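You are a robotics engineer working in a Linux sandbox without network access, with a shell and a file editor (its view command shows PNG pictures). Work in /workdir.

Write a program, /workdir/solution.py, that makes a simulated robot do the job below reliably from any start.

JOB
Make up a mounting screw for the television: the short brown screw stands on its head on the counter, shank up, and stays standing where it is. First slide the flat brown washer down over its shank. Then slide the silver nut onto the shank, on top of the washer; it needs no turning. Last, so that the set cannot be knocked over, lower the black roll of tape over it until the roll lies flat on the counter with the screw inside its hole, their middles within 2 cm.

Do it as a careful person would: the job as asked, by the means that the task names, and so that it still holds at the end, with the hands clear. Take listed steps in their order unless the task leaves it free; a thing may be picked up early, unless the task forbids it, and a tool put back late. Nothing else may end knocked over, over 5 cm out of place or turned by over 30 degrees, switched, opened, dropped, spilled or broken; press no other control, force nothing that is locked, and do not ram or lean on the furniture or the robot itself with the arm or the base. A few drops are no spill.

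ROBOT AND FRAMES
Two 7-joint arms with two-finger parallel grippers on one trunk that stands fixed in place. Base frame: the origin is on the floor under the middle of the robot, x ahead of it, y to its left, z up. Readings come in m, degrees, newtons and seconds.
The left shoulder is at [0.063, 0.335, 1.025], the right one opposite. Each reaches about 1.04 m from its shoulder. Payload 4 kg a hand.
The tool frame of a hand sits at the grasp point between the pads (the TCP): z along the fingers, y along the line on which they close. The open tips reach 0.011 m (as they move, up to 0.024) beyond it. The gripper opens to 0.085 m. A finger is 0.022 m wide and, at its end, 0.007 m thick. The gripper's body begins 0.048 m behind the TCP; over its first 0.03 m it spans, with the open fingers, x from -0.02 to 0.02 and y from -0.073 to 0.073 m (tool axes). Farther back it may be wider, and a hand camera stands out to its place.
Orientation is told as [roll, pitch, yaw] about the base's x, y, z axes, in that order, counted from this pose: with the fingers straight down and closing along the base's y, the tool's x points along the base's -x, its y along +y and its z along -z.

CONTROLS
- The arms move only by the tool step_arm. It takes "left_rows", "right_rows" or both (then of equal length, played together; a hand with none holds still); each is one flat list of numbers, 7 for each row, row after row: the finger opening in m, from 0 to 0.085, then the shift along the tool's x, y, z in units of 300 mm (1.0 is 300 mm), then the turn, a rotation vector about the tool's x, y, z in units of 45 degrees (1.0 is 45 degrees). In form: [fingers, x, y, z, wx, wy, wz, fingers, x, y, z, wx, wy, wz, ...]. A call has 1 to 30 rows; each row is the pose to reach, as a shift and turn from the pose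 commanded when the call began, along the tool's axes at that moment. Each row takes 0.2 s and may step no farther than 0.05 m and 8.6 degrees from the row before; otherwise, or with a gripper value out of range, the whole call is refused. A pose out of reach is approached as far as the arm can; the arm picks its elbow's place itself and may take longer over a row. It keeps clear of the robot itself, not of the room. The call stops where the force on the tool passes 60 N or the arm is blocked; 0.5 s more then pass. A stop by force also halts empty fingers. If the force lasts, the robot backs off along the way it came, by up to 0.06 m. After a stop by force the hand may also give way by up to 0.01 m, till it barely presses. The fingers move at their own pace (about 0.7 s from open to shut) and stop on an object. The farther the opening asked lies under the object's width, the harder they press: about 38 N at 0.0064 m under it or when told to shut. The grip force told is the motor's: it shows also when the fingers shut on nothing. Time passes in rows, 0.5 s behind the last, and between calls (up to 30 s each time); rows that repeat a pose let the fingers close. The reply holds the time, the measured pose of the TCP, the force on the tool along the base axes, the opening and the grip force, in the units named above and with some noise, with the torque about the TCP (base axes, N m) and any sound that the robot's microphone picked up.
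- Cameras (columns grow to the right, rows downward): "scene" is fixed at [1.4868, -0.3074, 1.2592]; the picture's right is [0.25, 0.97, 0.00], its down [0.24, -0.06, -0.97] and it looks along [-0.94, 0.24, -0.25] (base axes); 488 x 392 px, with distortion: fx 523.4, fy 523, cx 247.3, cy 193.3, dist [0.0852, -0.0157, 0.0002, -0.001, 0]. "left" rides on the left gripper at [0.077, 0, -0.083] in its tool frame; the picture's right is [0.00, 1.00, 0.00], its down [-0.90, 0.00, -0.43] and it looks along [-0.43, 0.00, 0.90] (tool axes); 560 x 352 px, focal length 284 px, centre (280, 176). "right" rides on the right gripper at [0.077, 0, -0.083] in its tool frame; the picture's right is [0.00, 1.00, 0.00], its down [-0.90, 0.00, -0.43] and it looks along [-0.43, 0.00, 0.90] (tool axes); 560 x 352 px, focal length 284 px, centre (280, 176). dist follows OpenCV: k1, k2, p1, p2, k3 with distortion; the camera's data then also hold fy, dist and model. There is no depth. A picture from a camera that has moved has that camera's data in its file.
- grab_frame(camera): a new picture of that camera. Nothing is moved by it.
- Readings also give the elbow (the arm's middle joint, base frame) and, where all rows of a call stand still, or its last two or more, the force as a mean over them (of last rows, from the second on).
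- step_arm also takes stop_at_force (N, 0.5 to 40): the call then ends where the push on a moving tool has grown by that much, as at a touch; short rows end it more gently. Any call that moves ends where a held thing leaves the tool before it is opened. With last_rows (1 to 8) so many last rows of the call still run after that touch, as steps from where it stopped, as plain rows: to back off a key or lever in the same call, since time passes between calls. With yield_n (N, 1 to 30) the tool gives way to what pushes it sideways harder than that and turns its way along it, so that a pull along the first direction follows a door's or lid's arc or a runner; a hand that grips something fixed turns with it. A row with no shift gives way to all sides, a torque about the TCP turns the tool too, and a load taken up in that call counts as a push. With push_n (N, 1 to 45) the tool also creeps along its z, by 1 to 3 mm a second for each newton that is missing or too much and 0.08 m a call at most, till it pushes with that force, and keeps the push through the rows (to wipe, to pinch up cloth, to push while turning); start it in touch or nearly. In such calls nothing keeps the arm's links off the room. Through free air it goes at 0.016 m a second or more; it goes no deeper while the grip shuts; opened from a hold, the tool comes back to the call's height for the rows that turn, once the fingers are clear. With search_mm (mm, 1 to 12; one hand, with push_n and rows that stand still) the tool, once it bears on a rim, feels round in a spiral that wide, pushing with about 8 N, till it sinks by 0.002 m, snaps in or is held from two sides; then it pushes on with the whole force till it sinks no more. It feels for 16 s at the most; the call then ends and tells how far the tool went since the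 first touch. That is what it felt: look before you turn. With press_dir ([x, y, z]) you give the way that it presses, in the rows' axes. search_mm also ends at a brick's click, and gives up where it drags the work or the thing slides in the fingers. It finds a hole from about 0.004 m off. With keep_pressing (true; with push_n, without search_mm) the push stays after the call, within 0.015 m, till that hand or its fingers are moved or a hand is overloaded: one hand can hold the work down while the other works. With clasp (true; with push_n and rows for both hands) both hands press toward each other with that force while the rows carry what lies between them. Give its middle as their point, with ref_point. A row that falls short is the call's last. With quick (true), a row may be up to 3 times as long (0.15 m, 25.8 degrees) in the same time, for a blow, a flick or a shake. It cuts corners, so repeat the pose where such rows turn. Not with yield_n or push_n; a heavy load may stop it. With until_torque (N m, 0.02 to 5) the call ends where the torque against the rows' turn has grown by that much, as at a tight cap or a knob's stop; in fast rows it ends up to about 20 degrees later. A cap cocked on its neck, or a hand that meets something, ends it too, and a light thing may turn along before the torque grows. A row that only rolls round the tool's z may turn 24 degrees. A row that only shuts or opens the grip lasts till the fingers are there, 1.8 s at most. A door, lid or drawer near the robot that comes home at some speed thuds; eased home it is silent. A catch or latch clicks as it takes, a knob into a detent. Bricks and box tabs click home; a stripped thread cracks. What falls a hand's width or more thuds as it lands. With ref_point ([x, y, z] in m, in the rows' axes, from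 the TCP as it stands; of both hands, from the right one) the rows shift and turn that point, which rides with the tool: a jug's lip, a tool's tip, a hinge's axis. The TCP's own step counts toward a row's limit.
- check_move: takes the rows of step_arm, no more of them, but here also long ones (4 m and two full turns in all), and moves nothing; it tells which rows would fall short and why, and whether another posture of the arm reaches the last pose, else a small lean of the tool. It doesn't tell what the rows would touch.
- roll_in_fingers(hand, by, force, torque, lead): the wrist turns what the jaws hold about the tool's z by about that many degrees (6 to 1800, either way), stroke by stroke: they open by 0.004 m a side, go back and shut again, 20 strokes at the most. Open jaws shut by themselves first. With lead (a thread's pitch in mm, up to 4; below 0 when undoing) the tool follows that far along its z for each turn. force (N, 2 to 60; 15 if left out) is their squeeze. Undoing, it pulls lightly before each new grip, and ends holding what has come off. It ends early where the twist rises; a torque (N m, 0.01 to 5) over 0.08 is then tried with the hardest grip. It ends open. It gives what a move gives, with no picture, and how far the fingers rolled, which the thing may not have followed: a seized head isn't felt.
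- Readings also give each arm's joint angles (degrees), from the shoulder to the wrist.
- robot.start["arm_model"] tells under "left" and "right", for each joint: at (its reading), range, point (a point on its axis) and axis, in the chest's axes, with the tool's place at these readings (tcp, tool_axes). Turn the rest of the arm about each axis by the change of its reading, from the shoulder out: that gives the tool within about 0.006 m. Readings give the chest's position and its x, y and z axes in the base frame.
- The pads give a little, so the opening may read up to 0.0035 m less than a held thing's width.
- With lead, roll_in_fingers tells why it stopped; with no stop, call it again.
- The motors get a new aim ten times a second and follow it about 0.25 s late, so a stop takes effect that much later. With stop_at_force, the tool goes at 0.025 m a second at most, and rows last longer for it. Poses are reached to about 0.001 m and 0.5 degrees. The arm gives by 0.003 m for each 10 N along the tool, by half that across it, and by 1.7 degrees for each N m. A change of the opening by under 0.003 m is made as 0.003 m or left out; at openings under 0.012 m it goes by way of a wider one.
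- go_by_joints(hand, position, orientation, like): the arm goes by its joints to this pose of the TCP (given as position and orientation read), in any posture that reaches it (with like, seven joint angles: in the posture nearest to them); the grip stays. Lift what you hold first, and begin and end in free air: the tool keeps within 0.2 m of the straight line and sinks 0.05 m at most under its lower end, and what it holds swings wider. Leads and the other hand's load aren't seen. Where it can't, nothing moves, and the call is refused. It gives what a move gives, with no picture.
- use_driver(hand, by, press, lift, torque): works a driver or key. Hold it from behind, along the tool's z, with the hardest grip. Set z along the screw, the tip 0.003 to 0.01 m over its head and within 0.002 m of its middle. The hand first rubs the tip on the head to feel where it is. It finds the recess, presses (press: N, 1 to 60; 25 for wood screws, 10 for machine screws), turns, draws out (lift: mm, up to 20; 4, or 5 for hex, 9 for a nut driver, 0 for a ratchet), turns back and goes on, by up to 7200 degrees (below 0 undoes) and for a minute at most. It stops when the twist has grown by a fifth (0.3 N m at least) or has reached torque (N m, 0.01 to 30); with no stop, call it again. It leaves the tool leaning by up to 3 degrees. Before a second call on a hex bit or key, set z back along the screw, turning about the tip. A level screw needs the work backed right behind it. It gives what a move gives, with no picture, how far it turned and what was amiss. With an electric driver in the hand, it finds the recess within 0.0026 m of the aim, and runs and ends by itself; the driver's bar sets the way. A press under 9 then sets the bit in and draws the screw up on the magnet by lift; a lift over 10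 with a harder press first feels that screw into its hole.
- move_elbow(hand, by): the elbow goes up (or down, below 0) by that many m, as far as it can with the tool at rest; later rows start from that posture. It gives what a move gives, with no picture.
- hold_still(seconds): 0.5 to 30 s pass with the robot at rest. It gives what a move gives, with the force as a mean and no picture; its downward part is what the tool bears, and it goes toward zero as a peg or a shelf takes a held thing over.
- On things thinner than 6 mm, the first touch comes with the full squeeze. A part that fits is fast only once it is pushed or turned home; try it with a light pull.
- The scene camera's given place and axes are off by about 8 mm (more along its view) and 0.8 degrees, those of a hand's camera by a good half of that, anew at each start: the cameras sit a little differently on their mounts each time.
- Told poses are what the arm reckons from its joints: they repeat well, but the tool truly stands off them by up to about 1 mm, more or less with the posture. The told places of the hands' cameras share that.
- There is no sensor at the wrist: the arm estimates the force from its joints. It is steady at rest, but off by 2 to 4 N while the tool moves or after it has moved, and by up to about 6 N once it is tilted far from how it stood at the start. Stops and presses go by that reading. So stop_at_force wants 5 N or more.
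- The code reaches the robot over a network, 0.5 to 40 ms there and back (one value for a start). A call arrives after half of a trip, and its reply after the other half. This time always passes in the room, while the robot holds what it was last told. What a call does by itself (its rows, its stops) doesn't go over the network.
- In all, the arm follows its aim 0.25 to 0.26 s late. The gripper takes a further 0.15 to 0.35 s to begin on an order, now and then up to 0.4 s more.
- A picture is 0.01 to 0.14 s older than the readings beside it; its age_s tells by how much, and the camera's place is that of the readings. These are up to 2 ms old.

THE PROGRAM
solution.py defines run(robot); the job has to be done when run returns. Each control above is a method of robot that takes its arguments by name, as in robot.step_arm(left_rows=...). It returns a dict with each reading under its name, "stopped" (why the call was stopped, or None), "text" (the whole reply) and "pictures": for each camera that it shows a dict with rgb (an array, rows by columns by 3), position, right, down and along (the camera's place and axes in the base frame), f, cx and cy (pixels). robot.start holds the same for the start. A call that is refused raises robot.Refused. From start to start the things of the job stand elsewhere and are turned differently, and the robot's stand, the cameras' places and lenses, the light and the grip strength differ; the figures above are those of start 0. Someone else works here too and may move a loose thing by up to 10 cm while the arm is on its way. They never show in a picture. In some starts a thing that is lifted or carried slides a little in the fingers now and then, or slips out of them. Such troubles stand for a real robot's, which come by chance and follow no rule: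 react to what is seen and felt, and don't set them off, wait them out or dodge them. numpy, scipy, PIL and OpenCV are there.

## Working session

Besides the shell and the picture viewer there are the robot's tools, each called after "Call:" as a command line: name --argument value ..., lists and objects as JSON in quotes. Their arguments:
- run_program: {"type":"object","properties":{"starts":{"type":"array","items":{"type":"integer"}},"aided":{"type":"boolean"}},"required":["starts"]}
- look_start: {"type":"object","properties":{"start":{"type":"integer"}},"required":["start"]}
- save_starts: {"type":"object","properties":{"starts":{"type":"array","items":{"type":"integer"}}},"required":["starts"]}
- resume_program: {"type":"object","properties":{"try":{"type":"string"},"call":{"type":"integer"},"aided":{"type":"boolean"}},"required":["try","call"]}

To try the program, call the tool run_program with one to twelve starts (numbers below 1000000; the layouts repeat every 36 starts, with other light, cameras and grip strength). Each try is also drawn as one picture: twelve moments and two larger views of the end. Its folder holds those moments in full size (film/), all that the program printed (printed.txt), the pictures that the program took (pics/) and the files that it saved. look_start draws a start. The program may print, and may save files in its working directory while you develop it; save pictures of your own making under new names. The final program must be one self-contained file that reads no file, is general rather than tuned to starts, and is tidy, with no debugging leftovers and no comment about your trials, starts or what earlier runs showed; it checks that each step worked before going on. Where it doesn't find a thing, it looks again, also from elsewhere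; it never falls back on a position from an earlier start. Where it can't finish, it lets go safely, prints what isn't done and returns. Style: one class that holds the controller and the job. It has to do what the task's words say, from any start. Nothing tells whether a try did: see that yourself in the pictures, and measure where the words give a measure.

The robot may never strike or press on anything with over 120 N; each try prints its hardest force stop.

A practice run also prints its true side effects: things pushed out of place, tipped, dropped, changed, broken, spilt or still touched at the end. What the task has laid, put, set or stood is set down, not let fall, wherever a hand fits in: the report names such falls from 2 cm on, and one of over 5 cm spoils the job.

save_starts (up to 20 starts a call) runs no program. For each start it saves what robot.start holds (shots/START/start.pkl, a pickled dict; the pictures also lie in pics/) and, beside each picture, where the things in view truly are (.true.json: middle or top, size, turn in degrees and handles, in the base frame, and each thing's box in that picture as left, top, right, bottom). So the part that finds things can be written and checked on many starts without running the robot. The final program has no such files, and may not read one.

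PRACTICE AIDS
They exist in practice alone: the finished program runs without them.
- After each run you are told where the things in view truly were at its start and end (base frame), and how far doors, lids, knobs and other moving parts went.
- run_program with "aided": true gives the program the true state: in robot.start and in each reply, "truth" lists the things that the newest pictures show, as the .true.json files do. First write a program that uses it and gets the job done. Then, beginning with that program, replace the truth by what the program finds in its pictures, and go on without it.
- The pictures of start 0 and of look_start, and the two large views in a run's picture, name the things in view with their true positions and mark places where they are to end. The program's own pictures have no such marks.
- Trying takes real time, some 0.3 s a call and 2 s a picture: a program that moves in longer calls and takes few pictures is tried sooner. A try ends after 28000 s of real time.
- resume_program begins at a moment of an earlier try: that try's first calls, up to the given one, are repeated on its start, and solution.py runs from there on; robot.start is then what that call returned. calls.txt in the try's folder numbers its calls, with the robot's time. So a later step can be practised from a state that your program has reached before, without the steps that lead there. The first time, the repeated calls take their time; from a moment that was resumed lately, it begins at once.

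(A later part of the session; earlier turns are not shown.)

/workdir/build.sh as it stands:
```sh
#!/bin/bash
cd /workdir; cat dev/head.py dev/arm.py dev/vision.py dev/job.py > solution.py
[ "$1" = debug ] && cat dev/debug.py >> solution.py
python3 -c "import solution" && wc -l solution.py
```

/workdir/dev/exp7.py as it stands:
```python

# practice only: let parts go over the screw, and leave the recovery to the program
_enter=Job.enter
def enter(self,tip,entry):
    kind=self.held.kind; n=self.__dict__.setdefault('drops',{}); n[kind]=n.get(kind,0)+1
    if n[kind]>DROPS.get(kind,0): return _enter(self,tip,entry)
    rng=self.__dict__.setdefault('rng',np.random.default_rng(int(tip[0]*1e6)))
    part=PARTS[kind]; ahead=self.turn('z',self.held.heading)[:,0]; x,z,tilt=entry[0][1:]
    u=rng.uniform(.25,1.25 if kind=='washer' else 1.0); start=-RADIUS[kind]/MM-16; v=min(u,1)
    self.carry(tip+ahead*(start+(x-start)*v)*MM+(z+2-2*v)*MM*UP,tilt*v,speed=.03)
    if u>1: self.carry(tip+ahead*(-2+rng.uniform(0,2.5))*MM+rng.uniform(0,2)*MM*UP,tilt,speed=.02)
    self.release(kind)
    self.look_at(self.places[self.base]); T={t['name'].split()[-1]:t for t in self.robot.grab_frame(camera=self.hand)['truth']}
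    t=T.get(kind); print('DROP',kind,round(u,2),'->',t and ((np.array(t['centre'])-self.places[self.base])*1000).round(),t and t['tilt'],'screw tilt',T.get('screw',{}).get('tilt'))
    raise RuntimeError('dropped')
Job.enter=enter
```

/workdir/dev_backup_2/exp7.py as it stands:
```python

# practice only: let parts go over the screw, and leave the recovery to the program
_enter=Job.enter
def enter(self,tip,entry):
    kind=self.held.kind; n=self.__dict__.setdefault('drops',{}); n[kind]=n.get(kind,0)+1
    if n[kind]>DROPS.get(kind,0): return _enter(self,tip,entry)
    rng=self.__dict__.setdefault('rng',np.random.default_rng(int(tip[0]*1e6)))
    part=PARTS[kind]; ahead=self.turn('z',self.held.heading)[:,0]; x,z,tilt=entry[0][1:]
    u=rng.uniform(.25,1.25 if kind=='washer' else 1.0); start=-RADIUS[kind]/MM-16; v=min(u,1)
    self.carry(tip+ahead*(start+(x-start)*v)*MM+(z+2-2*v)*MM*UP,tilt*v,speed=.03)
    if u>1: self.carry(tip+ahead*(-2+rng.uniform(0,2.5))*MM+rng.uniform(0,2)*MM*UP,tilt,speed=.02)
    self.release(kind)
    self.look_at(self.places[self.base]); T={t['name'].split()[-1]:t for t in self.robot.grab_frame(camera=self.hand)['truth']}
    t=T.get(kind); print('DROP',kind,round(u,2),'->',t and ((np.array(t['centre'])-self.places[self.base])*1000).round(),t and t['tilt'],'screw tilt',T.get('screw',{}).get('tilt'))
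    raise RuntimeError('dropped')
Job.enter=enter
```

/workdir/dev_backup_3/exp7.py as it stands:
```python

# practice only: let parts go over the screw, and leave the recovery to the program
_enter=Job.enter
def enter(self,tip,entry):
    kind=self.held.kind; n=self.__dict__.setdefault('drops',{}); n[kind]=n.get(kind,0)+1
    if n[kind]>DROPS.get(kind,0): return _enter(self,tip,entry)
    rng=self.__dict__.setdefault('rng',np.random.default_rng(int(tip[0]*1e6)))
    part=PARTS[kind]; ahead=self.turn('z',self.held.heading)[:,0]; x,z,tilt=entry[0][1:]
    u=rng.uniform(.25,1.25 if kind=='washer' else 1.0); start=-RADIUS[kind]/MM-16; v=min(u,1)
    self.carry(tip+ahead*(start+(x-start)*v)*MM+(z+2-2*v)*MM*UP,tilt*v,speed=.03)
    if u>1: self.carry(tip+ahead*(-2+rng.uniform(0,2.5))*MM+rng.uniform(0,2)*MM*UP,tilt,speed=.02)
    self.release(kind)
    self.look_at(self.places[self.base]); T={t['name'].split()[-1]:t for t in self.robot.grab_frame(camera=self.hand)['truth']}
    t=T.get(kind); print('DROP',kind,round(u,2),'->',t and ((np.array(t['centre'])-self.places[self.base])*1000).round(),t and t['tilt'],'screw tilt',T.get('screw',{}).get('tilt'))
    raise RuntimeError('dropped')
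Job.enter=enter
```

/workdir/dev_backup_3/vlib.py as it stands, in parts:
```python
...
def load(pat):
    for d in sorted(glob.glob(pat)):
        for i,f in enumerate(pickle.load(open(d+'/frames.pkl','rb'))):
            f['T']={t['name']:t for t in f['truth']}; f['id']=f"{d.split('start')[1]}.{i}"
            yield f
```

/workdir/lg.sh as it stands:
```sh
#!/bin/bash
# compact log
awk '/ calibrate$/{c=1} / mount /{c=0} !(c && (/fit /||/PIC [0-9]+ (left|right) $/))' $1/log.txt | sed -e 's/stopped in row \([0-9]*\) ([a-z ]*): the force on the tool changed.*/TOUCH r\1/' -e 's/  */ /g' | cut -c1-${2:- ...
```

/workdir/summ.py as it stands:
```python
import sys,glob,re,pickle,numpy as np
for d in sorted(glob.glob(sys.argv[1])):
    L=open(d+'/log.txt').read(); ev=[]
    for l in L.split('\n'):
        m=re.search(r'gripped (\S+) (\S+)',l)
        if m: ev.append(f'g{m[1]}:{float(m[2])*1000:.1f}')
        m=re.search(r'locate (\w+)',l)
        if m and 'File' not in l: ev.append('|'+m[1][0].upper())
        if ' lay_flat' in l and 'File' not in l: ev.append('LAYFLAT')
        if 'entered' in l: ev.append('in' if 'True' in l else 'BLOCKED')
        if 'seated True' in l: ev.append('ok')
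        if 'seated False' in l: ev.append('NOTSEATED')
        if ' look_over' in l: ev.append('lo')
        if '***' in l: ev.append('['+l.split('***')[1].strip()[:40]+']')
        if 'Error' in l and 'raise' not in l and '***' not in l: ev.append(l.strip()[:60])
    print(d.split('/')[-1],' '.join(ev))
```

View /workdir/view/a.png

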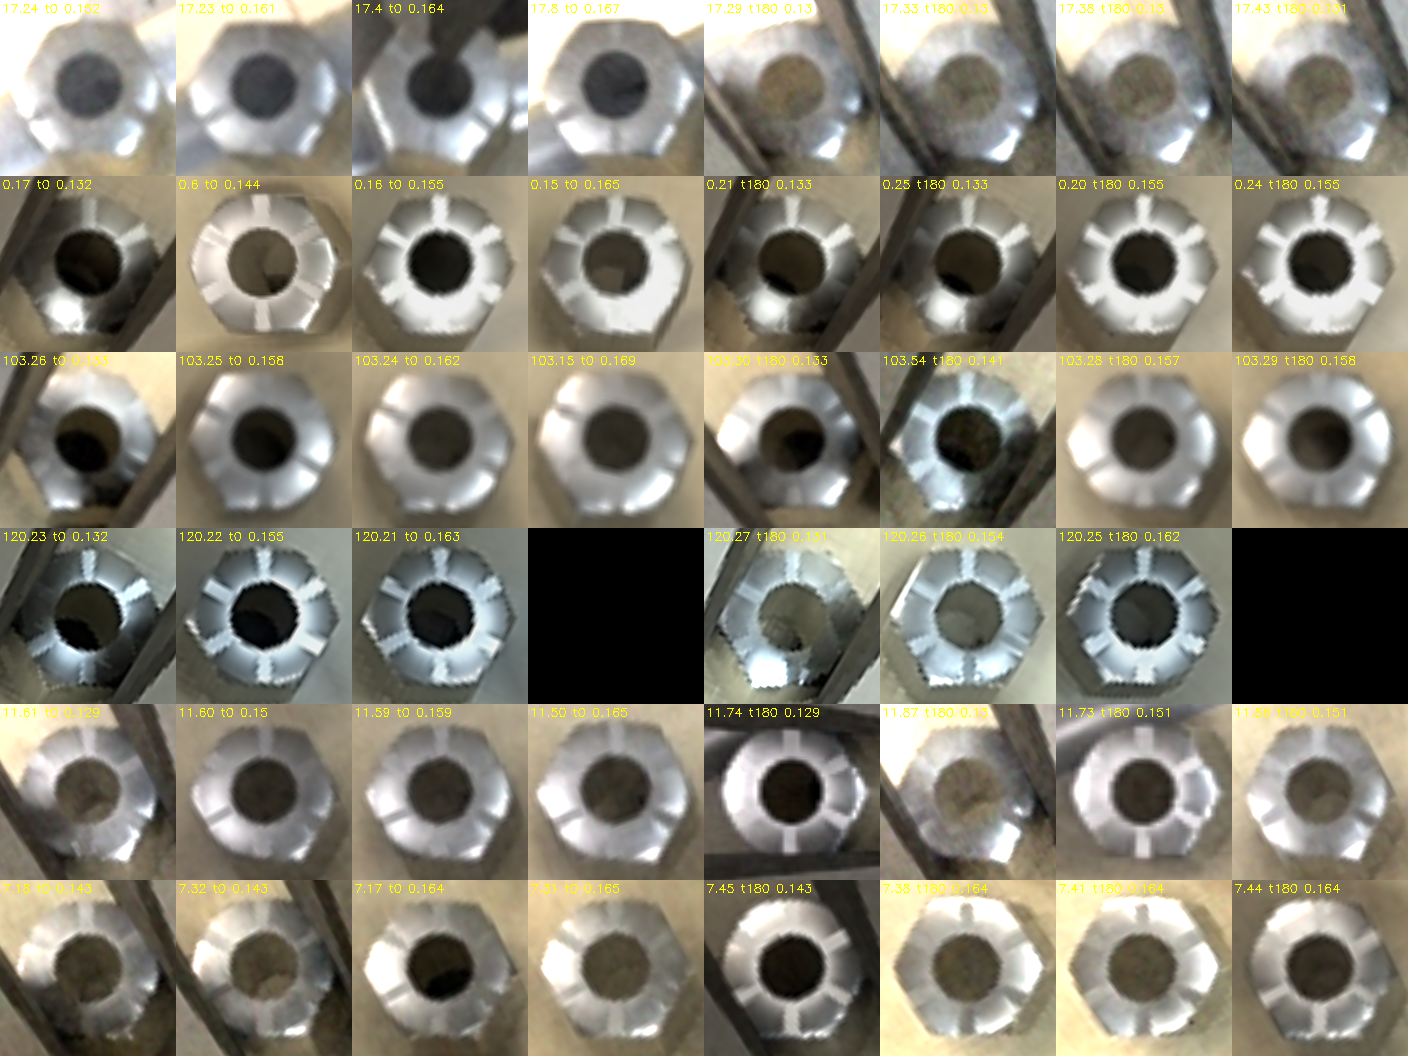

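Call:
run_program --starts '[124,125,126,127,128,129,130,131,132,133,134,135]' --aided true

```text
start 124: the program ran to its end; ended at 174 s after 130 calls; force stops 0; side effects: none; picture: runs/031_start124/film.png
truly, at the start (base frame, m): tube washer middle [0.532, -0.092, 0.901], turned -64.0 degrees; tube screw middle [0.448, -0.218, 0.911], turned -90.0 degrees; nut middle [0.386, -0.222, 0.904], turned 6.0 degrees; insulating tape middle [0.844, -0.104, 0.909], turned 0.0 degrees; counter front strip top [0.51, 0.025, 0.9], turned -90.0 degrees; cross-head screwdriver middle [0.876, 0.28, 0.913], turned 16.0 degrees; black rag middle [0.904, 0.103, 0.91], its own corners [[0.748, 0.118, 0.903], [0.897, -0.046, 0.903], [1.063, 0.11, 0.901], [0.903, 0.154, 0.908]], 60% lying open; enamel mug middle [0.47, -0.605, 0.94], turned 180.0 degrees; flat screwdriver middle [0.827, 0.387, 0.912], turned 32.0 degrees; water bottle middle [0.59, -0.605, 1.006], turned -90.0 degrees
truly, at the end (base frame, m): tube washer middle [0.448, -0.218, 0.908], turned -86.0 degrees; tube screw middle [0.448, -0.218, 0.911], turned -91.0 degrees; nut middle [0.449, -0.218, 0.913], turned 17.0 degrees; insulating tape middle [0.448, -0.218, 0.909], turned 1.0 degrees; counter front strip top [0.51, 0.025, 0.9], turned -90.0 degrees
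Done: washer and nut are on the screw, and the tape lies round it.

start 125: the program ran to its end; ended at 183 s after 136 calls; force stops 0; side effects: none; picture: runs/031_start125/film.png
truly, at the start (base frame, m): tube washer middle [0.572, -0.096, 0.901], turned -87.0 degrees; tube screw middle [0.516, -0.208, 0.911], turned -90.0 degrees; nut middle [0.429, -0.173, 0.904], turned -116.0 degrees; insulating tape middle [0.869, -0.272, 0.909], turned 97.0 degrees; counter front strip top [0.56, 0.025, 0.9], turned -90.0 degrees; lid middle [0.64, -0.605, 1.11], turned -90.0 degrees; enamel mug middle [0.52, -0.605, 0.94], turned 180.0 degrees; water bottle middle [0.64, -0.605, 1.006], turned -90.0 degrees; kettle lid middle [0.528, -0.755, 1.037], turned 180.0 degrees; stove kettle middle [0.545, -0.755, 1.012], turned 180.0 degrees; steel parts dish middle [0.8, -0.55, 0.921], turned -90.0 degrees
truly, at the end (base frame, m): tube washer middle [0.516, -0.208, 0.908], turned -88.0 degrees; nut middle [0.516, -0.207, 0.913], turned -104.0 degrees; insulating tape middle [0.516, -0.208, 0.909], turned 107.0 degrees; counter front strip top [0.56, 0.025, 0.9], turned -90.0 degrees; enamel mug middle [0.52, -0.605, 0.94], turned 180.0 degrees; lid middle [0.64, -0.605, 1.11], turned -90.0 degrees
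Done: washer and nut are on the screw, and the tape lies round it.

start 126: the program ran to its end; ended at 198 s after 149 calls; force stops 0; side effects: none; picture: runs/031_start126/film.png
truly, at the start (base frame, m): tube washer middle [0.633, 0.027, 0.901], turned -155.0 degrees; tube screw middle [0.569, -0.259, 0.911], turned -90.0 degrees; nut middle [0.605, -0.361, 0.904], turned -4.0 degrees; insulating tape middle [0.817, -0.308, 0.909], turned -79.0 degrees; counter front strip top [0.51, -0.025, 0.9], turned -90.0 degrees; cross-head screwdriver middle [0.876, 0.23, 0.913], turned 16.0 degrees; black rag middle [0.904, 0.053, 0.91], its own corners [[0.748, 0.068, 0.903], [0.897, -0.096, 0.903], [1.063, 0.06, 0.901], [0.903, 0.104, 0.908]], 60% lying open; flat screwdriver middle [0.827, 0.337, 0.912], turned 32.0 degrees
truly, at the end (base frame, m): nut middle [0.571, -0.259, 0.913], turned 8.0 degrees; insulating tape middle [0.571, -0.258, 0.909], turned -72.0 degrees; counter front strip top [0.51, -0.025, 0.9], turned -90.0 degrees; enamel mug middle [0.47, -0.655, 0.94], turned 180.0 degrees; water bottle middle [0.59, -0.655, 1.006], turned -90.0 degrees
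washer: it slipped out of the fingers
Done: washer and nut are on the screw, and the tape lies round it.

start 127: the program ran to its end; ended at 204 s after 149 calls; force stops 0; side effects: none; picture: runs/031_start127/film.png
truly, at the start (base frame, m): tube washer middle [0.443, 0.282, 0.901], turned -90.0 degrees; tube screw middle [0.537, -0.036, 0.911], turned -90.0 degrees; nut middle [0.511, -0.077, 0.904], turned -108.0 degrees; insulating tape middle [0.66, -0.228, 0.909], turned -3.0 degrees; counter front strip top [0.51, 0.075, 0.9], turned -90.0 degrees; enamel mug middle [0.47, -0.555, 0.94], turned 180.0 degrees; water bottle middle [0.59, -0.555, 1.006], turned -90.0 degrees
truly, at the end (base frame, m): tube washer middle [0.538, -0.038, 0.908], turned -110.0 degrees; tube screw middle [0.538, -0.038, 0.911], turned -90.0 degrees; nut middle [0.539, -0.038, 0.913], turned -99.0 degrees; insulating tape middle [0.537, -0.038, 0.909], turned 19.0 degrees; counter front strip top [0.51, 0.075, 0.9], turned -90.0 degrees
Done: washer and nut are on the screw, and the tape lies round it.

start 128: the program ran to its end; ended at 221 s after 162 calls; force stops 0; side effects: none; picture: runs/031_start128/film.png
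truly, at the start (base frame, m): tube washer middle [0.424, 0.304, 0.901], turned -180.0 degrees; tube screw middle [0.49, 0.222, 0.911], turned -90.0 degrees; nut middle [0.428, -0.343, 0.904], turned -158.0 degrees; insulating tape middle [0.853, -0.298, 0.909], turned 86.0 degrees; counter front strip top [0.51, 0.025, 0.9], turned -90.0 degrees; cross-head screwdriver middle [0.876, 0.28, 0.913], turned 16.0 degrees
truly, at the end (base frame, m): tube washer middle [0.491, 0.222, 0.908], turned -180.0 degrees; tube screw middle [0.491, 0.222, 0.911], turned -91.0 degrees; nut middle [0.49, 0.222, 0.913], turned -128.0 degrees; insulating tape middle [0.491, 0.222, 0.909], turned 135.0 degrees; counter front strip top [0.51, 0.025, 0.9], turned -90.0 degrees; enamel mug middle [0.47, -0.605, 0.94], turned 180.0 degrees; lid middle [0.59, -0.605, 1.11], turned -90.0 degrees; water bottle middle [0.59, -0.605, 1.006], turned -90.0 degrees
Done: washer and nut are on the screw, and the tape lies round it.

start 129: the program ran to its end; ended at 218 s after 159 calls; force stops 0; side effects: none; picture: runs/031_start129/film.png
truly, at the start (base frame, m): tube washer middle [0.667, 0.28, 0.901], turned 160.0 degrees; tube screw middle [0.471, 0.155, 0.911], turned -90.0 degrees; nut middle [0.676, -0.022, 0.904], turned 143.0 degrees; insulating tape middle [0.884, -0.245, 0.909], turned -14.0 degrees; counter front strip top [0.56, 0.075, 0.9], turned -90.0 degrees
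truly, at the end (base frame, m): tube washer middle [0.472, 0.155, 0.908], turned 141.0 degrees; tube screw middle [0.472, 0.155, 0.911], turned -90.0 degrees; insulating tape middle [0.473, 0.155, 0.909], turned 30.0 degrees; counter front strip top [0.56, 0.075, 0.9], turned -90.0 degrees; enamel mug middle [0.52, -0.555, 0.94], turned 180.0 degrees; lid middle [0.64, -0.555, 1.11], turned -90.0 degrees; water bottle middle [0.64, -0.555, 1.006], turned -90.0 degrees
Done: washer and nut are on the screw, and the tape lies round it.

start 130: the program ran to its end; ended at 162 s after 127 calls; force stops 0; side effects: none; picture: runs/031_start130/film.png
truly, at the start (base frame, m): tube washer middle [0.496, -0.082, 0.901], turned -83.0 degrees; tube screw middle [0.614, -0.185, 0.911], turned -90.0 degrees; nut middle [0.671, -0.195, 0.904], turned -39.0 degrees; insulating tape middle [0.783, -0.177, 0.909], turned -162.0 degrees; counter front strip top [0.56, 0.025, 0.9], turned -90.0 degrees; enamel mug middle [0.52, -0.605, 0.94], turned 180.0 degrees
truly, at the end (base frame, m): tube washer middle [0.615, -0.185, 0.908], turned -123.0 degrees; tube screw middle [0.615, -0.185, 0.911], turned -90.0 degrees; nut middle [0.615, -0.185, 0.913], turned -44.0 degrees; insulating tape middle [0.616, -0.184, 0.909], turned -159.0 degrees; counter front strip top [0.56, 0.025, 0.9], turned -90.0 degrees
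washer: it is no longer where it was
Done: washer and nut are on the screw, and the tape lies round it.

start 131: the program ran to its end; ended at 157 s after 120 calls; force stops 0; side effects: none; picture: runs/031_start131/film.png
truly, at the start (base frame, m): tube washer middle [0.587, -0.093, 0.901], turned 147.0 degrees; tube screw middle [0.559, -0.037, 0.911], turned -90.0 degrees; nut middle [0.496, -0.255, 0.904], turned -15.0 degrees; insulating tape middle [0.662, -0.37, 0.909], turned -92.0 degrees; counter front strip top [0.46, 0.025, 0.9], turned -90.0 degrees; black rag middle [0.854, 0.103, 0.91], its own corners [[0.698, 0.118, 0.903], [0.847, -0.045, 0.903], [1.013, 0.11, 0.901], [0.853, 0.154, 0.908]], 60% lying open; lid middle [0.54, -0.605, 1.11], turned -90.0 degrees; cross-head screwdriver middle [0.826, 0.28, 0.913], turned 16.0 degrees; enamel mug middle [0.42, -0.605, 0.94], turned 180.0 degrees; water bottle middle [0.54, -0.605, 1.006], turned -90.0 degrees; flat screwdriver middle [0.777, 0.387, 0.912], turned 32.0 degrees
truly, at the end (base frame, m): tube washer middle [0.56, -0.037, 0.908], turned 164.0 degrees; tube screw middle [0.56, -0.037, 0.911], turned -91.0 degrees; nut middle [0.56, -0.036, 0.913], turned 32.0 degrees; insulating tape middle [0.56, -0.036, 0.909], turned -52.0 degrees; counter front strip top [0.46, 0.025, 0.9], turned -90.0 degrees; lid middle [0.54, -0.605, 1.11], turned -90.0 degrees; enamel mug middle [0.42, -0.605, 0.94], turned 180.0 degrees; water bottle middle [0.54, -0.605, 1.006], turned -90.0 degrees; stove kettle middle [0.445, -0.755, 1.012], turned 180.0 degrees
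washer: it is no longer where it was
Done: washer and nut are on the screw, and the tape lies round it.

start 132: the program ran to its end; ended at 186 s after 142 calls; force stops 0; side effects: none; picture: runs/031_start132/film.png
truly, at the start (base frame, m): tube washer middle [0.541, 0.166, 0.901], turned -33.0 degrees; tube screw middle [0.417, 0.138, 0.911], turned -90.0 degrees; nut middle [0.449, -0.388, 0.904], turned -146.0 degrees; insulating tape middle [0.757, -0.234, 0.909], turned -83.0 degrees; counter front strip top [0.51, -0.025, 0.9], turned -90.0 degrees
truly, at the end (base frame, m): tube washer middle [0.419, 0.137, 0.908], turned -42.0 degrees; tube screw middle [0.418, 0.137, 0.911], turned -90.0 degrees; insulating tape middle [0.417, 0.136, 0.909], turned -38.0 degrees; counter front strip top [0.51, -0.025, 0.9], turned -90.0 degrees; enamel mug middle [0.47, -0.655, 0.94], turned -180.0 degrees; lid middle [0.59, -0.655, 1.11], turned -90.0 degrees; water bottle middle [0.59, -0.655, 1.006], turned -90.0 degrees
Done: washer and nut are on the screw, and the tape lies round it.

start 133: the program ran to its end; ended at 213 s after 160 calls; force stops 0; side effects: none; picture: runs/031_start133/film.png
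truly, at the start (base frame, m): tube washer middle [0.625, 0.063, 0.901], turned 64.0 degrees; tube screw middle [0.578, 0.171, 0.911], turned -90.0 degrees; nut middle [0.523, 0.031, 0.904], turned 67.0 degrees; insulating tape middle [0.853, -0.173, 0.909], turned -163.0 degrees; counter front strip top [0.51, 0.025, 0.9], turned -90.0 degrees
truly, at the end (base frame, m): tube washer middle [0.58, 0.171, 0.908], turned 86.0 degrees; tube screw middle [0.579, 0.171, 0.911], turned -90.0 degrees; nut middle [0.581, 0.17, 0.913], turned 102.0 degrees; insulating tape middle [0.579, 0.171, 0.909], turned -130.0 degrees; counter front strip top [0.51, 0.025, 0.9], turned -90.0 degrees; enamel mug middle [0.47, -0.605, 0.94], turned 180.0 degrees; lid middle [0.59, -0.605, 1.11], turned -90.0 degrees; water bottle middle [0.59, -0.605, 1.006], turned -90.0 degrees; kettle lid middle [0.478, -0.755, 1.037], turned 180.0 degrees
Done: washer and nut are on the screw, and the tape lies round it.

start 134: the program ran to its end; ended at 218 s after 160 calls; force stops 0; side effects: none; picture: runs/031_start134/film.png
truly, at the start (base frame, m): tube washer middle [0.488, 0.165, 0.901], turned 51.0 degrees; tube screw middle [0.562, -0.027, 0.911], turned -90.0 degrees; nut middle [0.545, -0.179, 0.904], turned -128.0 degrees; insulating tape middle [0.786, -0.221, 0.909], turned 129.0 degrees; counter front strip top [0.51, 0.025, 0.9], turned -90.0 degrees
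truly, at the end (base frame, m): tube washer middle [0.562, -0.028, 0.908], turned 11.0 degrees; nut middle [0.561, -0.029, 0.913], turned -88.0 degrees; insulating tape middle [0.562, -0.028, 0.909], turned 152.0 degrees; counter front strip top [0.51, 0.025, 0.9], turned -90.0 degrees; enamel mug middle [0.47, -0.605, 0.94], turned 180.0 degrees; lid middle [0.59, -0.605, 1.11], turned -90.0 degrees; water bottle middle [0.59, -0.605, 1.006], turned -90.0 degrees
Done: washer and nut are on the screw, and the tape lies round it.

start 135: the program ran to its end; ended at 214 s after 160 calls; force stops 0; side effects: none; picture: runs/031_start135/film.png
truly, at the start (base frame, m): tube washer middle [0.555, 0.251, 0.901], turned -31.0 degrees; tube screw middle [0.572, 0.171, 0.911], turned -90.0 degrees; nut middle [0.467, -0.234, 0.904], turned -141.0 degrees; insulating tape middle [0.821, -0.191, 0.909], turned 78.0 degrees; counter front strip top [0.51, 0.025, 0.9], turned -90.0 degrees
truly, at the end (base frame, m): tube washer middle [0.573, 0.172, 0.908], turned -30.0 degrees; tube screw middle [0.573, 0.172, 0.911], turned -89.0 degrees; nut middle [0.572, 0.172, 0.913], turned -79.0 degrees; insulating tape middle [0.571, 0.171, 0.909], turned 112.0 degrees; counter front strip top [0.51, 0.025, 0.9], turned -90.0 degrees; enamel mug middle [0.47, -0.605, 0.94], turned 180.0 degrees; lid middle [0.59, -0.605, 1.11], turned -90.0 degrees; water bottle middle [0.59, -0.605, 1.006], turned -90.0 degrees; kettle lid middle [0.478, -0.755, 1.037], turned 180.0 degrees
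Done: washer and nut are on the screw, and the tape lies round it.
```

```bash
cd /workdir && cat > dev/endtruth.py <<'EOF'
import sys,glob,pickle,numpy as np
for d in sorted(glob.glob(sys.argv[1])):
    F=pickle.load(open(d+'/frames.pkl','rb')); T={}
    for f in F[-2:]:
        for t in f['truth']: T[t['name'].split()[-1]]=t
    ref=T.get('screw') or T.get('washer') or T.get('nut')
    print(d[5:],' '.join(f"{k}:{((np.array(T[k]['centre'])-[*ref['centre'][:2],.9])*1000).round().astype(int).tolist()}t{T[k]['tilt']}" if k in T else k+':-' for k in ('screw','washer','nut','tape')))
EOF
python3 dev/endtruth.py 'runs/03[01]_*'; python3 summ.py 'runs/031_*' | cut -c1-220
```

```text
030_start112 screw:[0, 0, 11]t0 washer:[-1, 0, 8]t0 nut:[0, 0, 13]t0 tape:[-1, 0, 9]t0
030_start113 screw:[0, 0, 11]t0 washer:[0, 0, 8]t0 nut:[-1, -1, 13]t0 tape:[-1, -1, 9]t0
030_start114 screw:[0, 0, 11]t0 washer:[1, 0, 8]t0 nut:[0, 1, 13]t0 tape:[1, 1, 9]t0
030_start115 screw:[0, 0, 11]t0 washer:[0, 0, 8]t0 nut:[0, 0, 13]t0 tape:[0, 1, 9]t0
030_start116 screw:[0, 0, 11]t0 washer:[0, -1, 8]t0 nut:[-1, -1, 13]t0 tape:[0, 0, 9]t0
030_start117 screw:[0, 0, 11]t0 washer:[0, 0, 8]t0 nut:[0, 1, 13]t0 tape:[1, 0, 9]t0
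030_start118 screw:[0, 0, 11]t0 washer:[0, 0, 8]t0 nut:[1, -1, 13]t0 tape:[-1, -1, 9]t0
030_start119 screw:[0, 0, 11]t0 washer:[-1, 0, 8]t0 nut:[-1, 0, 13]t0 tape:[-1, 1, 9]t0
030_start120 screw:[0, 0, 11]t0 washer:[0, 1, 8]t0 nut:[0, 0, 13]t180 tape:[0, 1, 9]t0
030_start121 screw:[0, 0, 11]t0 washer:[0, 0, 8]t0 nut:[1, 0, 13]t0 tape:[1, 1, 9]t0
030_start122 screw:[0, 0, 11]t0 washer:[0, 0, 8]t0 nut:[0, 0, 13]t0 tape:[-1, -1, 9]t0
030_start123 screw:[0, 0, 11]t0 washer:[0, 1, 8]t0 nut:[2, 0, 13]t0 tape:[1, 1, 9]t0
031_start124 screw:[0, 0, 11]t0 washer:[0, 0, 8]t0 nut:[1, 0, 13]t0 tape:[0, 0, 9]t0
031_start125 screw:[0, 0, 11]t0 washer:[0, 0, 8]t0 nut:[0, 1, 13]t0 tape:[0, 0, 9]t0
031_start126 screw:[0, 0, 11]t0 washer:[0, 0, 8]t180 nut:[0, 0, 13]t0 tape:[0, 1, 9]t0
031_start127 screw:[0, 0, 11]t0 washer:[0, 0, 8]t0 nut:[1, 0, 13]t0 tape:[-1, 0, 9]t0
031_start128 screw:[0, 0, 11]t0 washer:[0, 0, 8]t0 nut:[-1, 0, 13]t0 tape:[0, 0, 9]t0
031_start129 screw:[0, 0, 11]t0 washer:[0, 0, 8]t0 nut:[1, 1, 13]t0 tape:[1, 0, 9]t0
031_start130 screw:[0, 0, 11]t0 washer:[0, 0, 8]t0 nut:[0, 0, 13]t0 tape:[1, 1, 9]t0
031_start131 screw:[0, 0, 11]t0 washer:[0, 0, 8]t0 nut:[0, 1, 13]t0 tape:[0, 1, 9]t0
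031_start132 screw:[0, 0, 11]t0 washer:[1, 0, 8]t0 nut:[0, 0, 13]t0 tape:[-1, -1, 9]t0
031_start133 screw:[0, 0, 11]t0 washer:[1, 0, 8]t0 nut:[2, -1, 13]t0 tape:[0, 0, 9]t0
031_start134 screw:[0, 0, 11]t0 washer:[0, 0, 8]t0 nut:[-1, -1, 13]t0 tape:[0, 0, 9]t0
031_start135 screw:[0, 0, 11]t0 washer:[0, 0, 8]t0 nut:[-1, 0, 13]t0 tape:[-2, -1, 9]t0
031_start124 |W g10:25.7 in ok |N g0:16.1 in ok |T lo lo lo lo g0:60.0 in ok ok [Done: washer and nut are on the screw, a]
031_start125 |W g-10:25.6 in ok |N g0:16.0 in ok |T lo lo lo lo g0:62.0 in ok ok [Done: washer and nut are on the screw, a]
031_start126 |W g10:25.5 [washer: it slipped out of the fingers] |W lo g10:25.5 in ok |N g0:16.4 in ok |T lo lo lo g0:61.2 in ok ok [Done: washer and nut are on the screw, a]
031_start127 |W g-10:25.6 in ok |N g0:16.3 in ok |T g0:60.4 in ok ok [Done: washer and nut are on the screw, a]
031_start128 |W g-10:25.5 in ok |N g0:16.1 in ok |T lo lo lo lo g0:61.6 in ok ok [Done: washer and nut are on the screw, a]
031_start129 |W lo lo lo lo lo g0:25.7 in ok |N g0:16.4 in ok |T g0:60.8 in ok ok [Done: washer and nut are on the screw, a]
031_start130 |W [washer: it is no longer where it was] |W lo g10:25.6 in ok |N g0:16.0 in ok |T g0:61.5 in ok ok [Done: washer and nut are on the screw, a]
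031_start131 |W [washer: it is no longer where it was] |W lo g0:25.7 in ok |N g0:16.4 in ok |T g0:62.0 in ok ok [Done: washer and nut are on the screw, a]
031_start132 |W g0:25.6 in ok |N g0:15.9 in ok |T g0:62.0 in ok ok [Done: washer and nut are on the screw, a]
031_start133 |W g-10:25.5 in ok |N g0:15.9 in ok |T lo lo lo lo g0:61.5 in ok ok [Done: washer and nut are on the screw, a]
031_start134 |W g10:25.6 in ok |N g0:16.0 in ok |T lo lo lo g0:61.9 in ok ok [Done: washer and nut are on the screw, a]
031_start135 |W g-10:25.6 in ok |N g0:16.4 in ok |T lo lo lo lo g0:61.6 in ok ok [Done: washer and nut are on the screw, a]
```

```bash
cd /workdir && for s in 130 131; do grep -n "PIC.*washer" runs/031_start$s/log.txt | cut -c1-200 | head -5; done; ./build.sh debug; cat dev/exp7.py >> solution.py; echo "DROPS={'washer':3,'nut':3,'tape':2}" >> solution.py; python3 -c "import solution"
```

```text
5:  31.8      PIC 0 right {'washer': ([0.496, -0.082, 0.901], 0), 'screw': ([0.614, -0.185, 0.911], 0), 'nut': ([0.671, -0.195, 0.904], 0), 'tape': ([0.783, -0.177, 0.909], 0)}
60:  62.4    PIC 11 right {'washer': ([0.536, -0.126, 0.901], 0)}
81:  84.7    PIC 15 right {'washer': ([0.535, -0.125, 0.902], 0)}
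86:  88.0      PIC 16 right {'washer': ([0.586, -0.193, 0.929], 0)}
98: 102.1    PIC 17 right {'washer': ([0.615, -0.185, 0.908], 0), 'screw': ([0.615, -0.185, 0.911], 0)}
6:  32.9      PIC 0 right {'washer': ([0.587, -0.093, 0.901], 0), 'screw': ([0.559, -0.037, 0.911], 0), 'nut': ([0.496, -0.255, 0.904], 0), 'tape': ([0.662, -0.37, 0.909], 0)}
23:  48.1      PIC 6 right {'washer': ([0.567, -0.142, 0.901], 0)}
79:  76.4    PIC 14 right {'washer': ([0.567, -0.142, 0.902], 0)}
84:  79.8      PIC 15 right {'washer': ([0.533, -0.052, 0.929], 0)}
96:  93.8    PIC 16 right {'washer': ([0.56, -0.037, 0.908], 0), 'screw': ([0.56, -0.037, 0.911], 0)}
991 solution.py
```

Call:
run_program --starts '[137,138,139,140,141,142]' --aided true

```text
start 137: the program ran to its end; ended at 885 s after 649 calls; force stops 0; side effects: insulating tape was let fall 3 cm into its place; picture: runs/032_start137/film.png
truly, at the start (base frame, m): tube washer middle [0.607, 0.05, 0.901], turned -126.0 degrees; tube screw middle [0.501, 0.22, 0.911], turned -90.0 degrees; nut middle [0.53, -0.249, 0.904], turned -61.0 degrees; insulating tape middle [0.844, -0.121, 0.909], turned -142.0 degrees; counter front strip top [0.51, 0.025, 0.9], turned -90.0 degrees
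truly, at the end (base frame, m): tube washer middle [0.506, 0.214, 0.908], turned -155.0 degrees; tube screw middle [0.507, 0.214, 0.911], turned -89.0 degrees; nut middle [0.505, 0.214, 0.913], turned -76.0 degrees; insulating tape middle [0.502, 0.215, 0.909], turned -121.0 degrees; counter front strip top [0.51, 0.025, 0.9], turned -90.0 degrees; enamel mug middle [0.47, -0.605, 0.94], turned 180.0 degrees; lid middle [0.59, -0.605, 1.11], turned -90.0 degrees; water bottle middle [0.59, -0.605, 1.006], turned -90.0 degrees; kettle lid middle [0.478, -0.755, 1.037], turned 180.0 degrees
DROP washer 0.4 -> [-15.   2.   6.] 21 screw tilt 0
washer: dropped
DROP washer 1.03 -> [-27.  -3.   1.] 180 screw tilt 0
washer: dropped
DROP washer 0.63 -> [-38.  12.   1.] 0 screw tilt 0
washer: dropped
DROP nut 0.65 -> [-23. -33.   4.] 0 screw tilt 0
nut: dropped
DROP nut 0.66 -> [-25.   1.   4.] 180 screw tilt 0
nut: dropped
nut: it slipped out of the fingers
nut: it slipped out of the fingers
nut: it slipped out of the fingers
nut: it had to be laid flat
DROP nut 0.27 -> [-17.   4.  10.] 130 screw tilt 0
nut: dropped
tape: it slipped out of the fingers
tape: it slipped out of the fingers
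DROP tape 0.87 -> [-5.  0.  9.] 0 screw tilt 0
tape: dropped
Done: washer and nut are on the screw, and the tape lies round it.

start 138: the program ran to its end; ended at 876 s after 687 calls; force stops 0; side effects: none; picture: runs/032_start138/film.png
truly, at the start (base frame, m): tube washer middle [0.56, 0.303, 0.901], turned 180.0 degrees; tube screw middle [0.454, -0.11, 0.911], turned -90.0 degrees; nut middle [0.44, -0.293, 0.904], turned -161.0 degrees; insulating tape middle [0.836, -0.204, 0.909], turned -14.0 degrees; counter front strip top [0.51, -0.025, 0.9], turned -90.0 degrees; cross-head screwdriver middle [0.876, 0.23, 0.913], turned 16.0 degrees; flat screwdriver middle [0.827, 0.337, 0.912], turned 32.0 degrees
truly, at the end (base frame, m): insulating tape middle [0.458, -0.106, 0.909], turned 7.0 degrees; counter front strip top [0.51, -0.025, 0.9], turned -90.0 degrees; enamel mug middle [0.47, -0.655, 0.94], turned 180.0 degrees; water bottle middle [0.59, -0.655, 1.006], turned -90.0 degrees
DROP washer 0.63 -> [-6.  7. 12.] 65 screw tilt 0
washer: dropped
washer: the pictures of the screw disagree
washer: the pictures of the screw disagree
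washer: the pictures of the screw disagree
washer: the pictures of the screw disagree
washer: the pictures of the screw disagree
DROP washer 1.14 -> [-1.  0. 22.] 26 screw tilt 0
washer: dropped
DROP washer 0.53 -> [-9. -4. 12.] 63 screw tilt 0
washer: dropped
DROP nut 0.36 -> [-18.   3.   9.] 51 screw tilt 0
nut: dropped
DROP nut 0.76 -> [-60.  18.   4.] 0 screw tilt 0
nut: dropped
DROP nut 0.94 -> [-2.  1. 13.] 0 screw tilt 0
nut: dropped
DROP tape 0.79 -> [1. 3. 9.] 0 screw tilt 0
tape: dropped
Done: washer and nut are on the screw, and the tape lies round it.

start 139: the program ran to its end; ended at 694 s after 497 calls; force stops 0; side effects: none; picture: runs/032_start139/film.png
truly, at the start (base frame, m): tube washer middle [0.603, 0.162, 0.901], turned -177.0 degrees; tube screw middle [0.529, 0.255, 0.911], turned -90.0 degrees; nut middle [0.639, -0.241, 0.904], turned 114.0 degrees; insulating tape middle [0.727, -0.271, 0.909], turned -84.0 degrees; counter front strip top [0.51, 0.075, 0.9], turned -90.0 degrees
truly, at the end (base frame, m): tube washer middle [0.531, 0.254, 0.908], turned 6.0 degrees; tube screw middle [0.531, 0.254, 0.911], turned -91.0 degrees; nut middle [0.532, 0.255, 0.913], turned 111.0 degrees; insulating tape middle [0.531, 0.255, 0.909], turned -38.0 degrees; counter front strip top [0.51, 0.075, 0.9], turned -90.0 degrees; enamel mug middle [0.47, -0.555, 0.94], turned -180.0 degrees; lid middle [0.59, -0.555, 1.11], turned -90.0 degrees; kettle lid middle [0.478, -0.705, 1.037], turned 180.0 degrees; water bottle middle [0.59, -0.555, 1.006], turned -90.0 degrees; stove kettle middle [0.495, -0.705, 1.012], turned 180.0 degrees
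DROP washer 1.14 -> [-31.   1.   1.] 180 screw tilt 0
washer: dropped
DROP washer 1.09 -> [-0.  0. 22.] 155 screw tilt 0
washer: dropped
DROP washer 1.21 -> [-1. -0. 22.] 151 screw tilt 0
washer: dropped
DROP nut 0.82 -> [-35. -53.   4.] 0 screw tilt 0
nut: dropped
DROP nut 0.57 -> [-16.   5.   9.] 52 screw tilt 0
nut: dropped
DROP nut 0.64 -> [-64.  15.   4.] 0 screw tilt 0
nut: dropped
DROP tape 0.54 -> [-2.  1.  9.] 0 screw tilt 0
tape: dropped
Done: washer and nut are on the screw, and the tape lies round it.

start 140: the program ran to its end; ended at 692 s after 508 calls; force stops 0; side effects: none; picture: runs/032_start140/film.png
truly, at the start (base frame, m): tube washer middle [0.405, 0.306, 0.901], turned -116.0 degrees; tube screw middle [0.495, 0.133, 0.911], turned -90.0 degrees; nut middle [0.43, -0.197, 0.904], turned -50.0 degrees; insulating tape middle [0.856, -0.134, 0.909], turned 174.0 degrees; counter front strip top [0.51, 0.025, 0.9], turned -90.0 degrees
truly, at the end (base frame, m): tube washer middle [0.498, 0.132, 0.908], turned 82.0 degrees; tube screw middle [0.498, 0.132, 0.911], turned -91.0 degrees; nut middle [0.499, 0.133, 0.913], turned 33.0 degrees; insulating tape middle [0.502, 0.134, 0.909], turned -158.0 degrees; counter front strip top [0.51, 0.025, 0.9], turned -90.0 degrees; enamel mug middle [0.47, -0.605, 0.94], turned 180.0 degrees
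washer: it slipped out of the fingers
DROP washer 0.82 -> [-35.   9.   1.] 180 screw tilt 0
washer: dropped
DROP washer 0.81 -> [-10.   4.  12.] 120 screw tilt 0
washer: dropped
DROP nut 0.7 -> [-29. -30.   4.] 0 screw tilt 0
nut: dropped
DROP nut 0.29 -> [-24.   1.   8.] 90 screw tilt 0
nut: dropped
DROP nut 0.78 -> [-43.  21.   4.] 0 screw tilt 0
nut: dropped
nut: it slipped out of the fingers
DROP tape 0.52 -> [3. 2. 9.] 0 screw tilt 0
tape: dropped
Done: washer and nut are on the screw, and the tape lies round it.

start 141: the program ran to its end; ended at 991 s after 675 calls; force stops 0; side effects: none; picture: runs/032_start141/film.png
truly, at the start (base frame, m): tube washer middle [0.384, -0.056, 0.901], turned -30.0 degrees; tube screw middle [0.617, -0.233, 0.911], turned -90.0 degrees; nut middle [0.382, -0.347, 0.904], turned -39.0 degrees; insulating tape middle [0.81, -0.201, 0.909], turned 73.0 degrees; counter front strip top [0.51, -0.025, 0.9], turned -90.0 degrees; lid middle [0.59, -0.655, 1.11], turned -90.0 degrees; enamel mug middle [0.47, -0.655, 0.94], turned 180.0 degrees; water bottle middle [0.59, -0.655, 1.006], turned -90.0 degrees
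truly, at the end (base frame, m): nut middle [0.623, -0.231, 0.913], turned 89.0 degrees; insulating tape middle [0.623, -0.232, 0.909], turned 51.0 degrees; counter front strip top [0.51, -0.025, 0.9], turned -90.0 degrees; enamel mug middle [0.47, -0.655, 0.94], turned 180.0 degrees; lid middle [0.59, -0.655, 1.11], turned -90.0 degrees; water bottle middle [0.59, -0.655, 1.006], turned -90.0 degrees
washer: it slipped out of the fingers
DROP washer 1.2 -> [-25.  -8.   1.] 180 screw tilt 0
washer: dropped
DROP washer 0.61 -> [-34.  12.   1.] 0 screw tilt 0
washer: dropped
DROP washer 0.94 -> [-9. -1. 12.] 64 screw tilt 0
washer: dropped
DROP nut 0.39 -> [-22. -11.   8.] 90 screw tilt 0
nut: dropped
DROP nut 0.38 -> [-11. -14.   9.] 128 screw tilt 0
nut: dropped
nut: it had to be laid flat
DROP nut 0.63 -> [-45. -12.   4.] 0 screw tilt 0
nut: dropped
DROP tape 0.86 -> [13.  5.  9.] 0 screw tilt 40
tape: dropped
DROP tape 0.79 -> [ 4.  9. 16.] 13 screw tilt 0
tape: dropped
Done: washer and nut are on the screw, and the tape lies round it.

start 142: the program ran to its end; ended at 529 s after 400 calls; force stops 0; side effects: insulating tape was let fall 3 cm into its place; picture: runs/032_start142/film.png
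truly, at the start (base frame, m): tube washer middle [0.655, 0.059, 0.901], turned -133.0 degrees; tube screw middle [0.553, 0.162, 0.911], turned -90.0 degrees; nut middle [0.661, 0.003, 0.904], turned -128.0 degrees; insulating tape middle [0.927, -0.12, 0.909], turned 28.0 degrees; counter front strip top [0.56, 0.025, 0.9], turned -90.0 degrees
truly, at the end (base frame, m): tube washer middle [0.556, 0.16, 0.908], turned 176.0 degrees; tube screw middle [0.556, 0.16, 0.911], turned -93.0 degrees; nut middle [0.557, 0.159, 0.913], turned 100.0 degrees; insulating tape middle [0.555, 0.156, 0.909], turned 64.0 degrees; counter front strip top [0.56, 0.025, 0.9], turned -90.0 degrees; enamel mug middle [0.52, -0.605, 0.94], turned 180.0 degrees; lid middle [0.64, -0.605, 1.11], turned -90.0 degrees; kettle lid middle [0.528, -0.755, 1.037], turned 180.0 degrees
DROP washer 0.46 -> [-18.   7.   5.] 17 screw tilt 0
washer: dropped
DROP washer 1.17 -> [-1.  0. 22.] 36 screw tilt 0
washer: dropped
DROP washer 1.04 -> [-13.  18.   5.] 165 screw tilt 0
washer: dropped
DROP nut 0.6 -> [-58.  21.   4.] 0 screw tilt 0
nut: dropped
DROP nut 0.99 -> [ 0. -1. 13.] 0 screw tilt 0
nut: dropped
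DROP tape 0.98 -> [-2. -6.  9.] 0 screw tilt 0
tape: dropped
Done: washer and nut are on the screw, and the tape lies round it.
```

```bash
cd /workdir && python3 dev/endtruth.py 'runs/032_*'; python3 summ.py 'runs/032_start138'; ./lg.sh runs/032_start138 150 | sed -n '30,130p'
```

```text
032_start137 screw:[0, 0, 11]t0 washer:[-1, 0, 8]t0 nut:[-2, 0, 13]t0 tape:[-5, 1, 9]t0
032_start138 screw:[0, 0, 11]t0 washer:[1, 0, 8]t0 nut:[2, 1, 13]t0 tape:[1, 2, 9]t0
032_start139 screw:[0, 0, 11]t0 washer:[0, 0, 8]t180 nut:[1, 1, 13]t0 tape:[0, 1, 9]t0
032_start140 screw:[0, 0, 11]t0 washer:[0, 0, 8]t180 nut:[1, 1, 13]t0 tape:[4, 2, 9]t0
032_start141 screw:[0, 0, 11]t0 washer:[-1, 1, 8]t0 nut:[0, 2, 13]t0 tape:[0, 1, 9]t0
032_start142 screw:[0, 0, 11]t0 washer:[0, 0, 8]t180 nut:[1, -1, 13]t0 tape:[-1, -4, 9]t0
032_start138 |W lo g-10:25.6 [DROP washer 0.63 -> [-6.  7. 12.] 65 scr] [washer: dropped] NOTSEATED lo [washer: the pictures of the screw disagr] NOTSEATED lo [washer: the pictures of the screw disagr] NOTSEATED lo [washer: the pictures of the screw disagr] NOTSEATED lo [washer: the pictures of the screw disagr] NOTSEATED lo [washer: the pictures of the screw disagr] NOTSEATED LAYFLAT |W lo g0:25.6 [DROP washer 1.14 -> [-1.  0. 22.] 26 scr] [washer: dropped] NOTSEATED LAYFLAT |W lo g0:25.6 [DROP washer 0.53 -> [-9. -4. 12.] 63 scr] [washer: dropped] NOTSEATED LAYFLAT |W lo g0:25.6 in ok |N g0:16.0 [DROP nut 0.36 -> [-18.   3.   9.] 51 scr] [nut: dropped] NOTSEATED LAYFLAT |N lo g0:16.3 [DROP nut 0.76 -> [-60.  18.   4.] 0 scre] [nut: dropped] NOTSEATED |N lo g0:16.3 [DROP nut 0.94 -> [-2.  1. 13.] 0 screw t] [nut: dropped] ok |T lo lo lo lo g0:61.4 [DROP tape 0.79 -> [1. 3. 9.] 0 screw til] [tape: dropped] ok ok [Done: washer and nut are on the screw, a]
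 92.8 PIC 13 left {'washer': ([0.56, 0.303, 0.902], 0)}
 92.8 fit washer [559.96 301.87 900. ] 1.0
 92.8 held [ 0.19 0.16 23.9 ] tilt [0. 0.] w 0.0256 20.4
 93.9 thread
 93.9 take_aim
 97.9 PIC 14 left {'washer': ([0.435, -0.088, 0.929], 0)}
 97.9 fit washer [434.58 -88.82 927.4 ] 1.0
 97.9 held [ 0.21 0.11 23.9 ] tilt [-0.33 0.96] w 0.0256 20.4
 97.9 fit screw [ 453.64 -110.6 899.58] 0.99
 97.9 fit washer [ 456.16 -109.09 900.58] 0.37
 97.9 enter [ 0.45 -0.11 0.92]
 99.0 move [ 0.21 -0.01 0.27] part-screw [-7.63 9.06 26.7 ] [1.7, 0.9, 1.9] 0.0256 
 99.0 release washer
 100.9 move [ 0.31 -0.11 -0.03] [2.0, 1.4, 2.3] 0.0349 
 101.6 move [ 0.31 0.09 -0.4 ] [2.5, 0.7, 0.9] 0.0349 
 103.2 move [-0.04 0.6 -0.4 ] [0.3, -0.5, 0.0] 0.0851 
 104.2 PIC 15 left {'washer': ([0.448, -0.104, 0.912], 65)}
 104.2 PIC 16 left 
 104.2 *** DROP washer 0.63 -> [-6. 7. 12.] 65 screw tilt 0
 104.2 *** washer: dropped
 104.2 put_back washer
 104.2 release washer
 105.8 is_seated washer
 107.5 PIC 17 left 
 107.5 fit stack [ 452.16 -113.52 900. ] 0.4
 112.0 PIC 18 left 
 115.5 fit stack [ 453.79 -107.92 900. ] 0.42
 120.0 PIC 19 left 
 123.5 fit stack [ 451.34 -109.68 900. ] 0.36
 123.5 seated False
 123.5 find_fallen washer [ 0.45 -0.11 0.9 ]
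 123.5 park
 127.3 calibrate
 152.4 find screw
 152.4 look_over [ 0.45 -0.11 0.9 ]
 155.7 hints {'nut': [(0.79, [0.438, -0.289])], 'tape': [], 'screw': [(0.57, [0.452, -0.113])]}
 155.7 inspect screw [ 0.45 -0.11 0.9 ]
 158.7 *** washer: the pictures of the screw disagree
 158.7 put_back washer
 158.7 release washer
 160.3 is_seated washer
 178.2 seated False
 178.2 find_fallen washer [ 0.45 -0.12 0.9 ]
 178.2 calibrate
 201.1 find screw
 201.1 look_over [ 0.45 -0.12 0.9 ]
 204.6 hints {'nut': [(0.79, [0.438, -0.289])], 'tape': [], 'screw': [(0.58, [0.451, -0.114]), (0.57, [0.357, -0.09])]}
 204.6 inspect screw [ 0.45 -0.11 0.9 ]
 208.2 *** washer: the pictures of the screw disagree
 208.2 put_back washer
 208.2 release washer
 209.8 is_seated washer
 227.8 seated False
 227.8 find_fallen washer [ 0.45 -0.12 0.9 ]
 227.8 calibrate
 251.4 find screw
 251.4 look_over [ 0.45 -0.12 0.9 ]
 254.8 hints {'nut': [(0.79, [0.438, -0.289])], 'tape': [], 'screw': [(0.58, [0.356, -0.089]), (0.56, [0.452, -0.114])]}
 254.8 inspect screw [ 0.36 -0.09 0.9 ]
 257.6 hints {'screw': [(0.56, [0.452, -0.114]), (0.51, [0.359, -0.034])]}
 257.6 inspect screw [ 0.45 -0.11 0.9 ]
 259.9 *** washer: the pictures of the screw disagree
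 259.9 put_back washer
 259.9 release washer
 261.4 is_seated washer
 279.4 seated False
 279.4 find_fallen washer [ 0.45 -0.12 0.9 ]
 279.4 calibrate
 301.1 find screw
 301.1 look_over [ 0.45 -0.12 0.9 ]
 304.8 hints {'nut': [(0.79, [0.438, -0.289])], 'tape': [], 'screw': [(0.58, [0.353, -0.087]), (0.53, [0.451, -0.114])]}
 304.8 inspect screw [ 0.35 -0.09 0.9 ]
 307.6 hints {'screw': [(0.53, [0.451, -0.114])]}
 307.6 inspect screw [ 0.45 -0.11 0.9 ]
 310.0 *** washer: the pictures of the screw disagree
 310.0 put_back washer
 310.0 release washer
 311.6 is_seated washer
 329.6 seated False
 329.6 find_fallen washer [ 0.45 -0.12 0.9 ]
 329.6 calibrate
 351.0 find screw
 351.0 look_over [ 0.45 -0.12 0.9 ]
 354.3 hints {'nut': [(0.79, [0.438, -0.289])], 'tape': [], 'screw': [(0.51, [0.452, -0.114])]}
 354.3 inspect screw [ 0.45 -0.11 0.9 ]
 357.3 hints {'screw': [(0.7, [0.449, -0.116])]}
 360.0 *** washer: the pictures of the screw disagree
 360.0 put_back washer
 360.0 release washer
 361.6 is_seated washer
 380.4 seated False
 380.4 find_fallen washer [ 0.45 -0.11 0.9 ]
 380.4 calibrate
 402.2 mount [ 2.19 -1.53 -0.32] [-0.34 -0.16 -0.73] [ 455.08 -110.66 900. ]
 405.0 PIC 96 right 
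 409.5 PIC 97 right 
 417.7 PIC 98 right 
 421.4 fallen washer 0.7 [-6.18 5.87 11.51] tilt 64 dir 134
 421.4 lay_flat washer
 429.1 PIC 99 right 
 434.9 move [-0.73 -0.04 -0.7 ] [-1.0, -0.3, -0.7] 0.0358 
```

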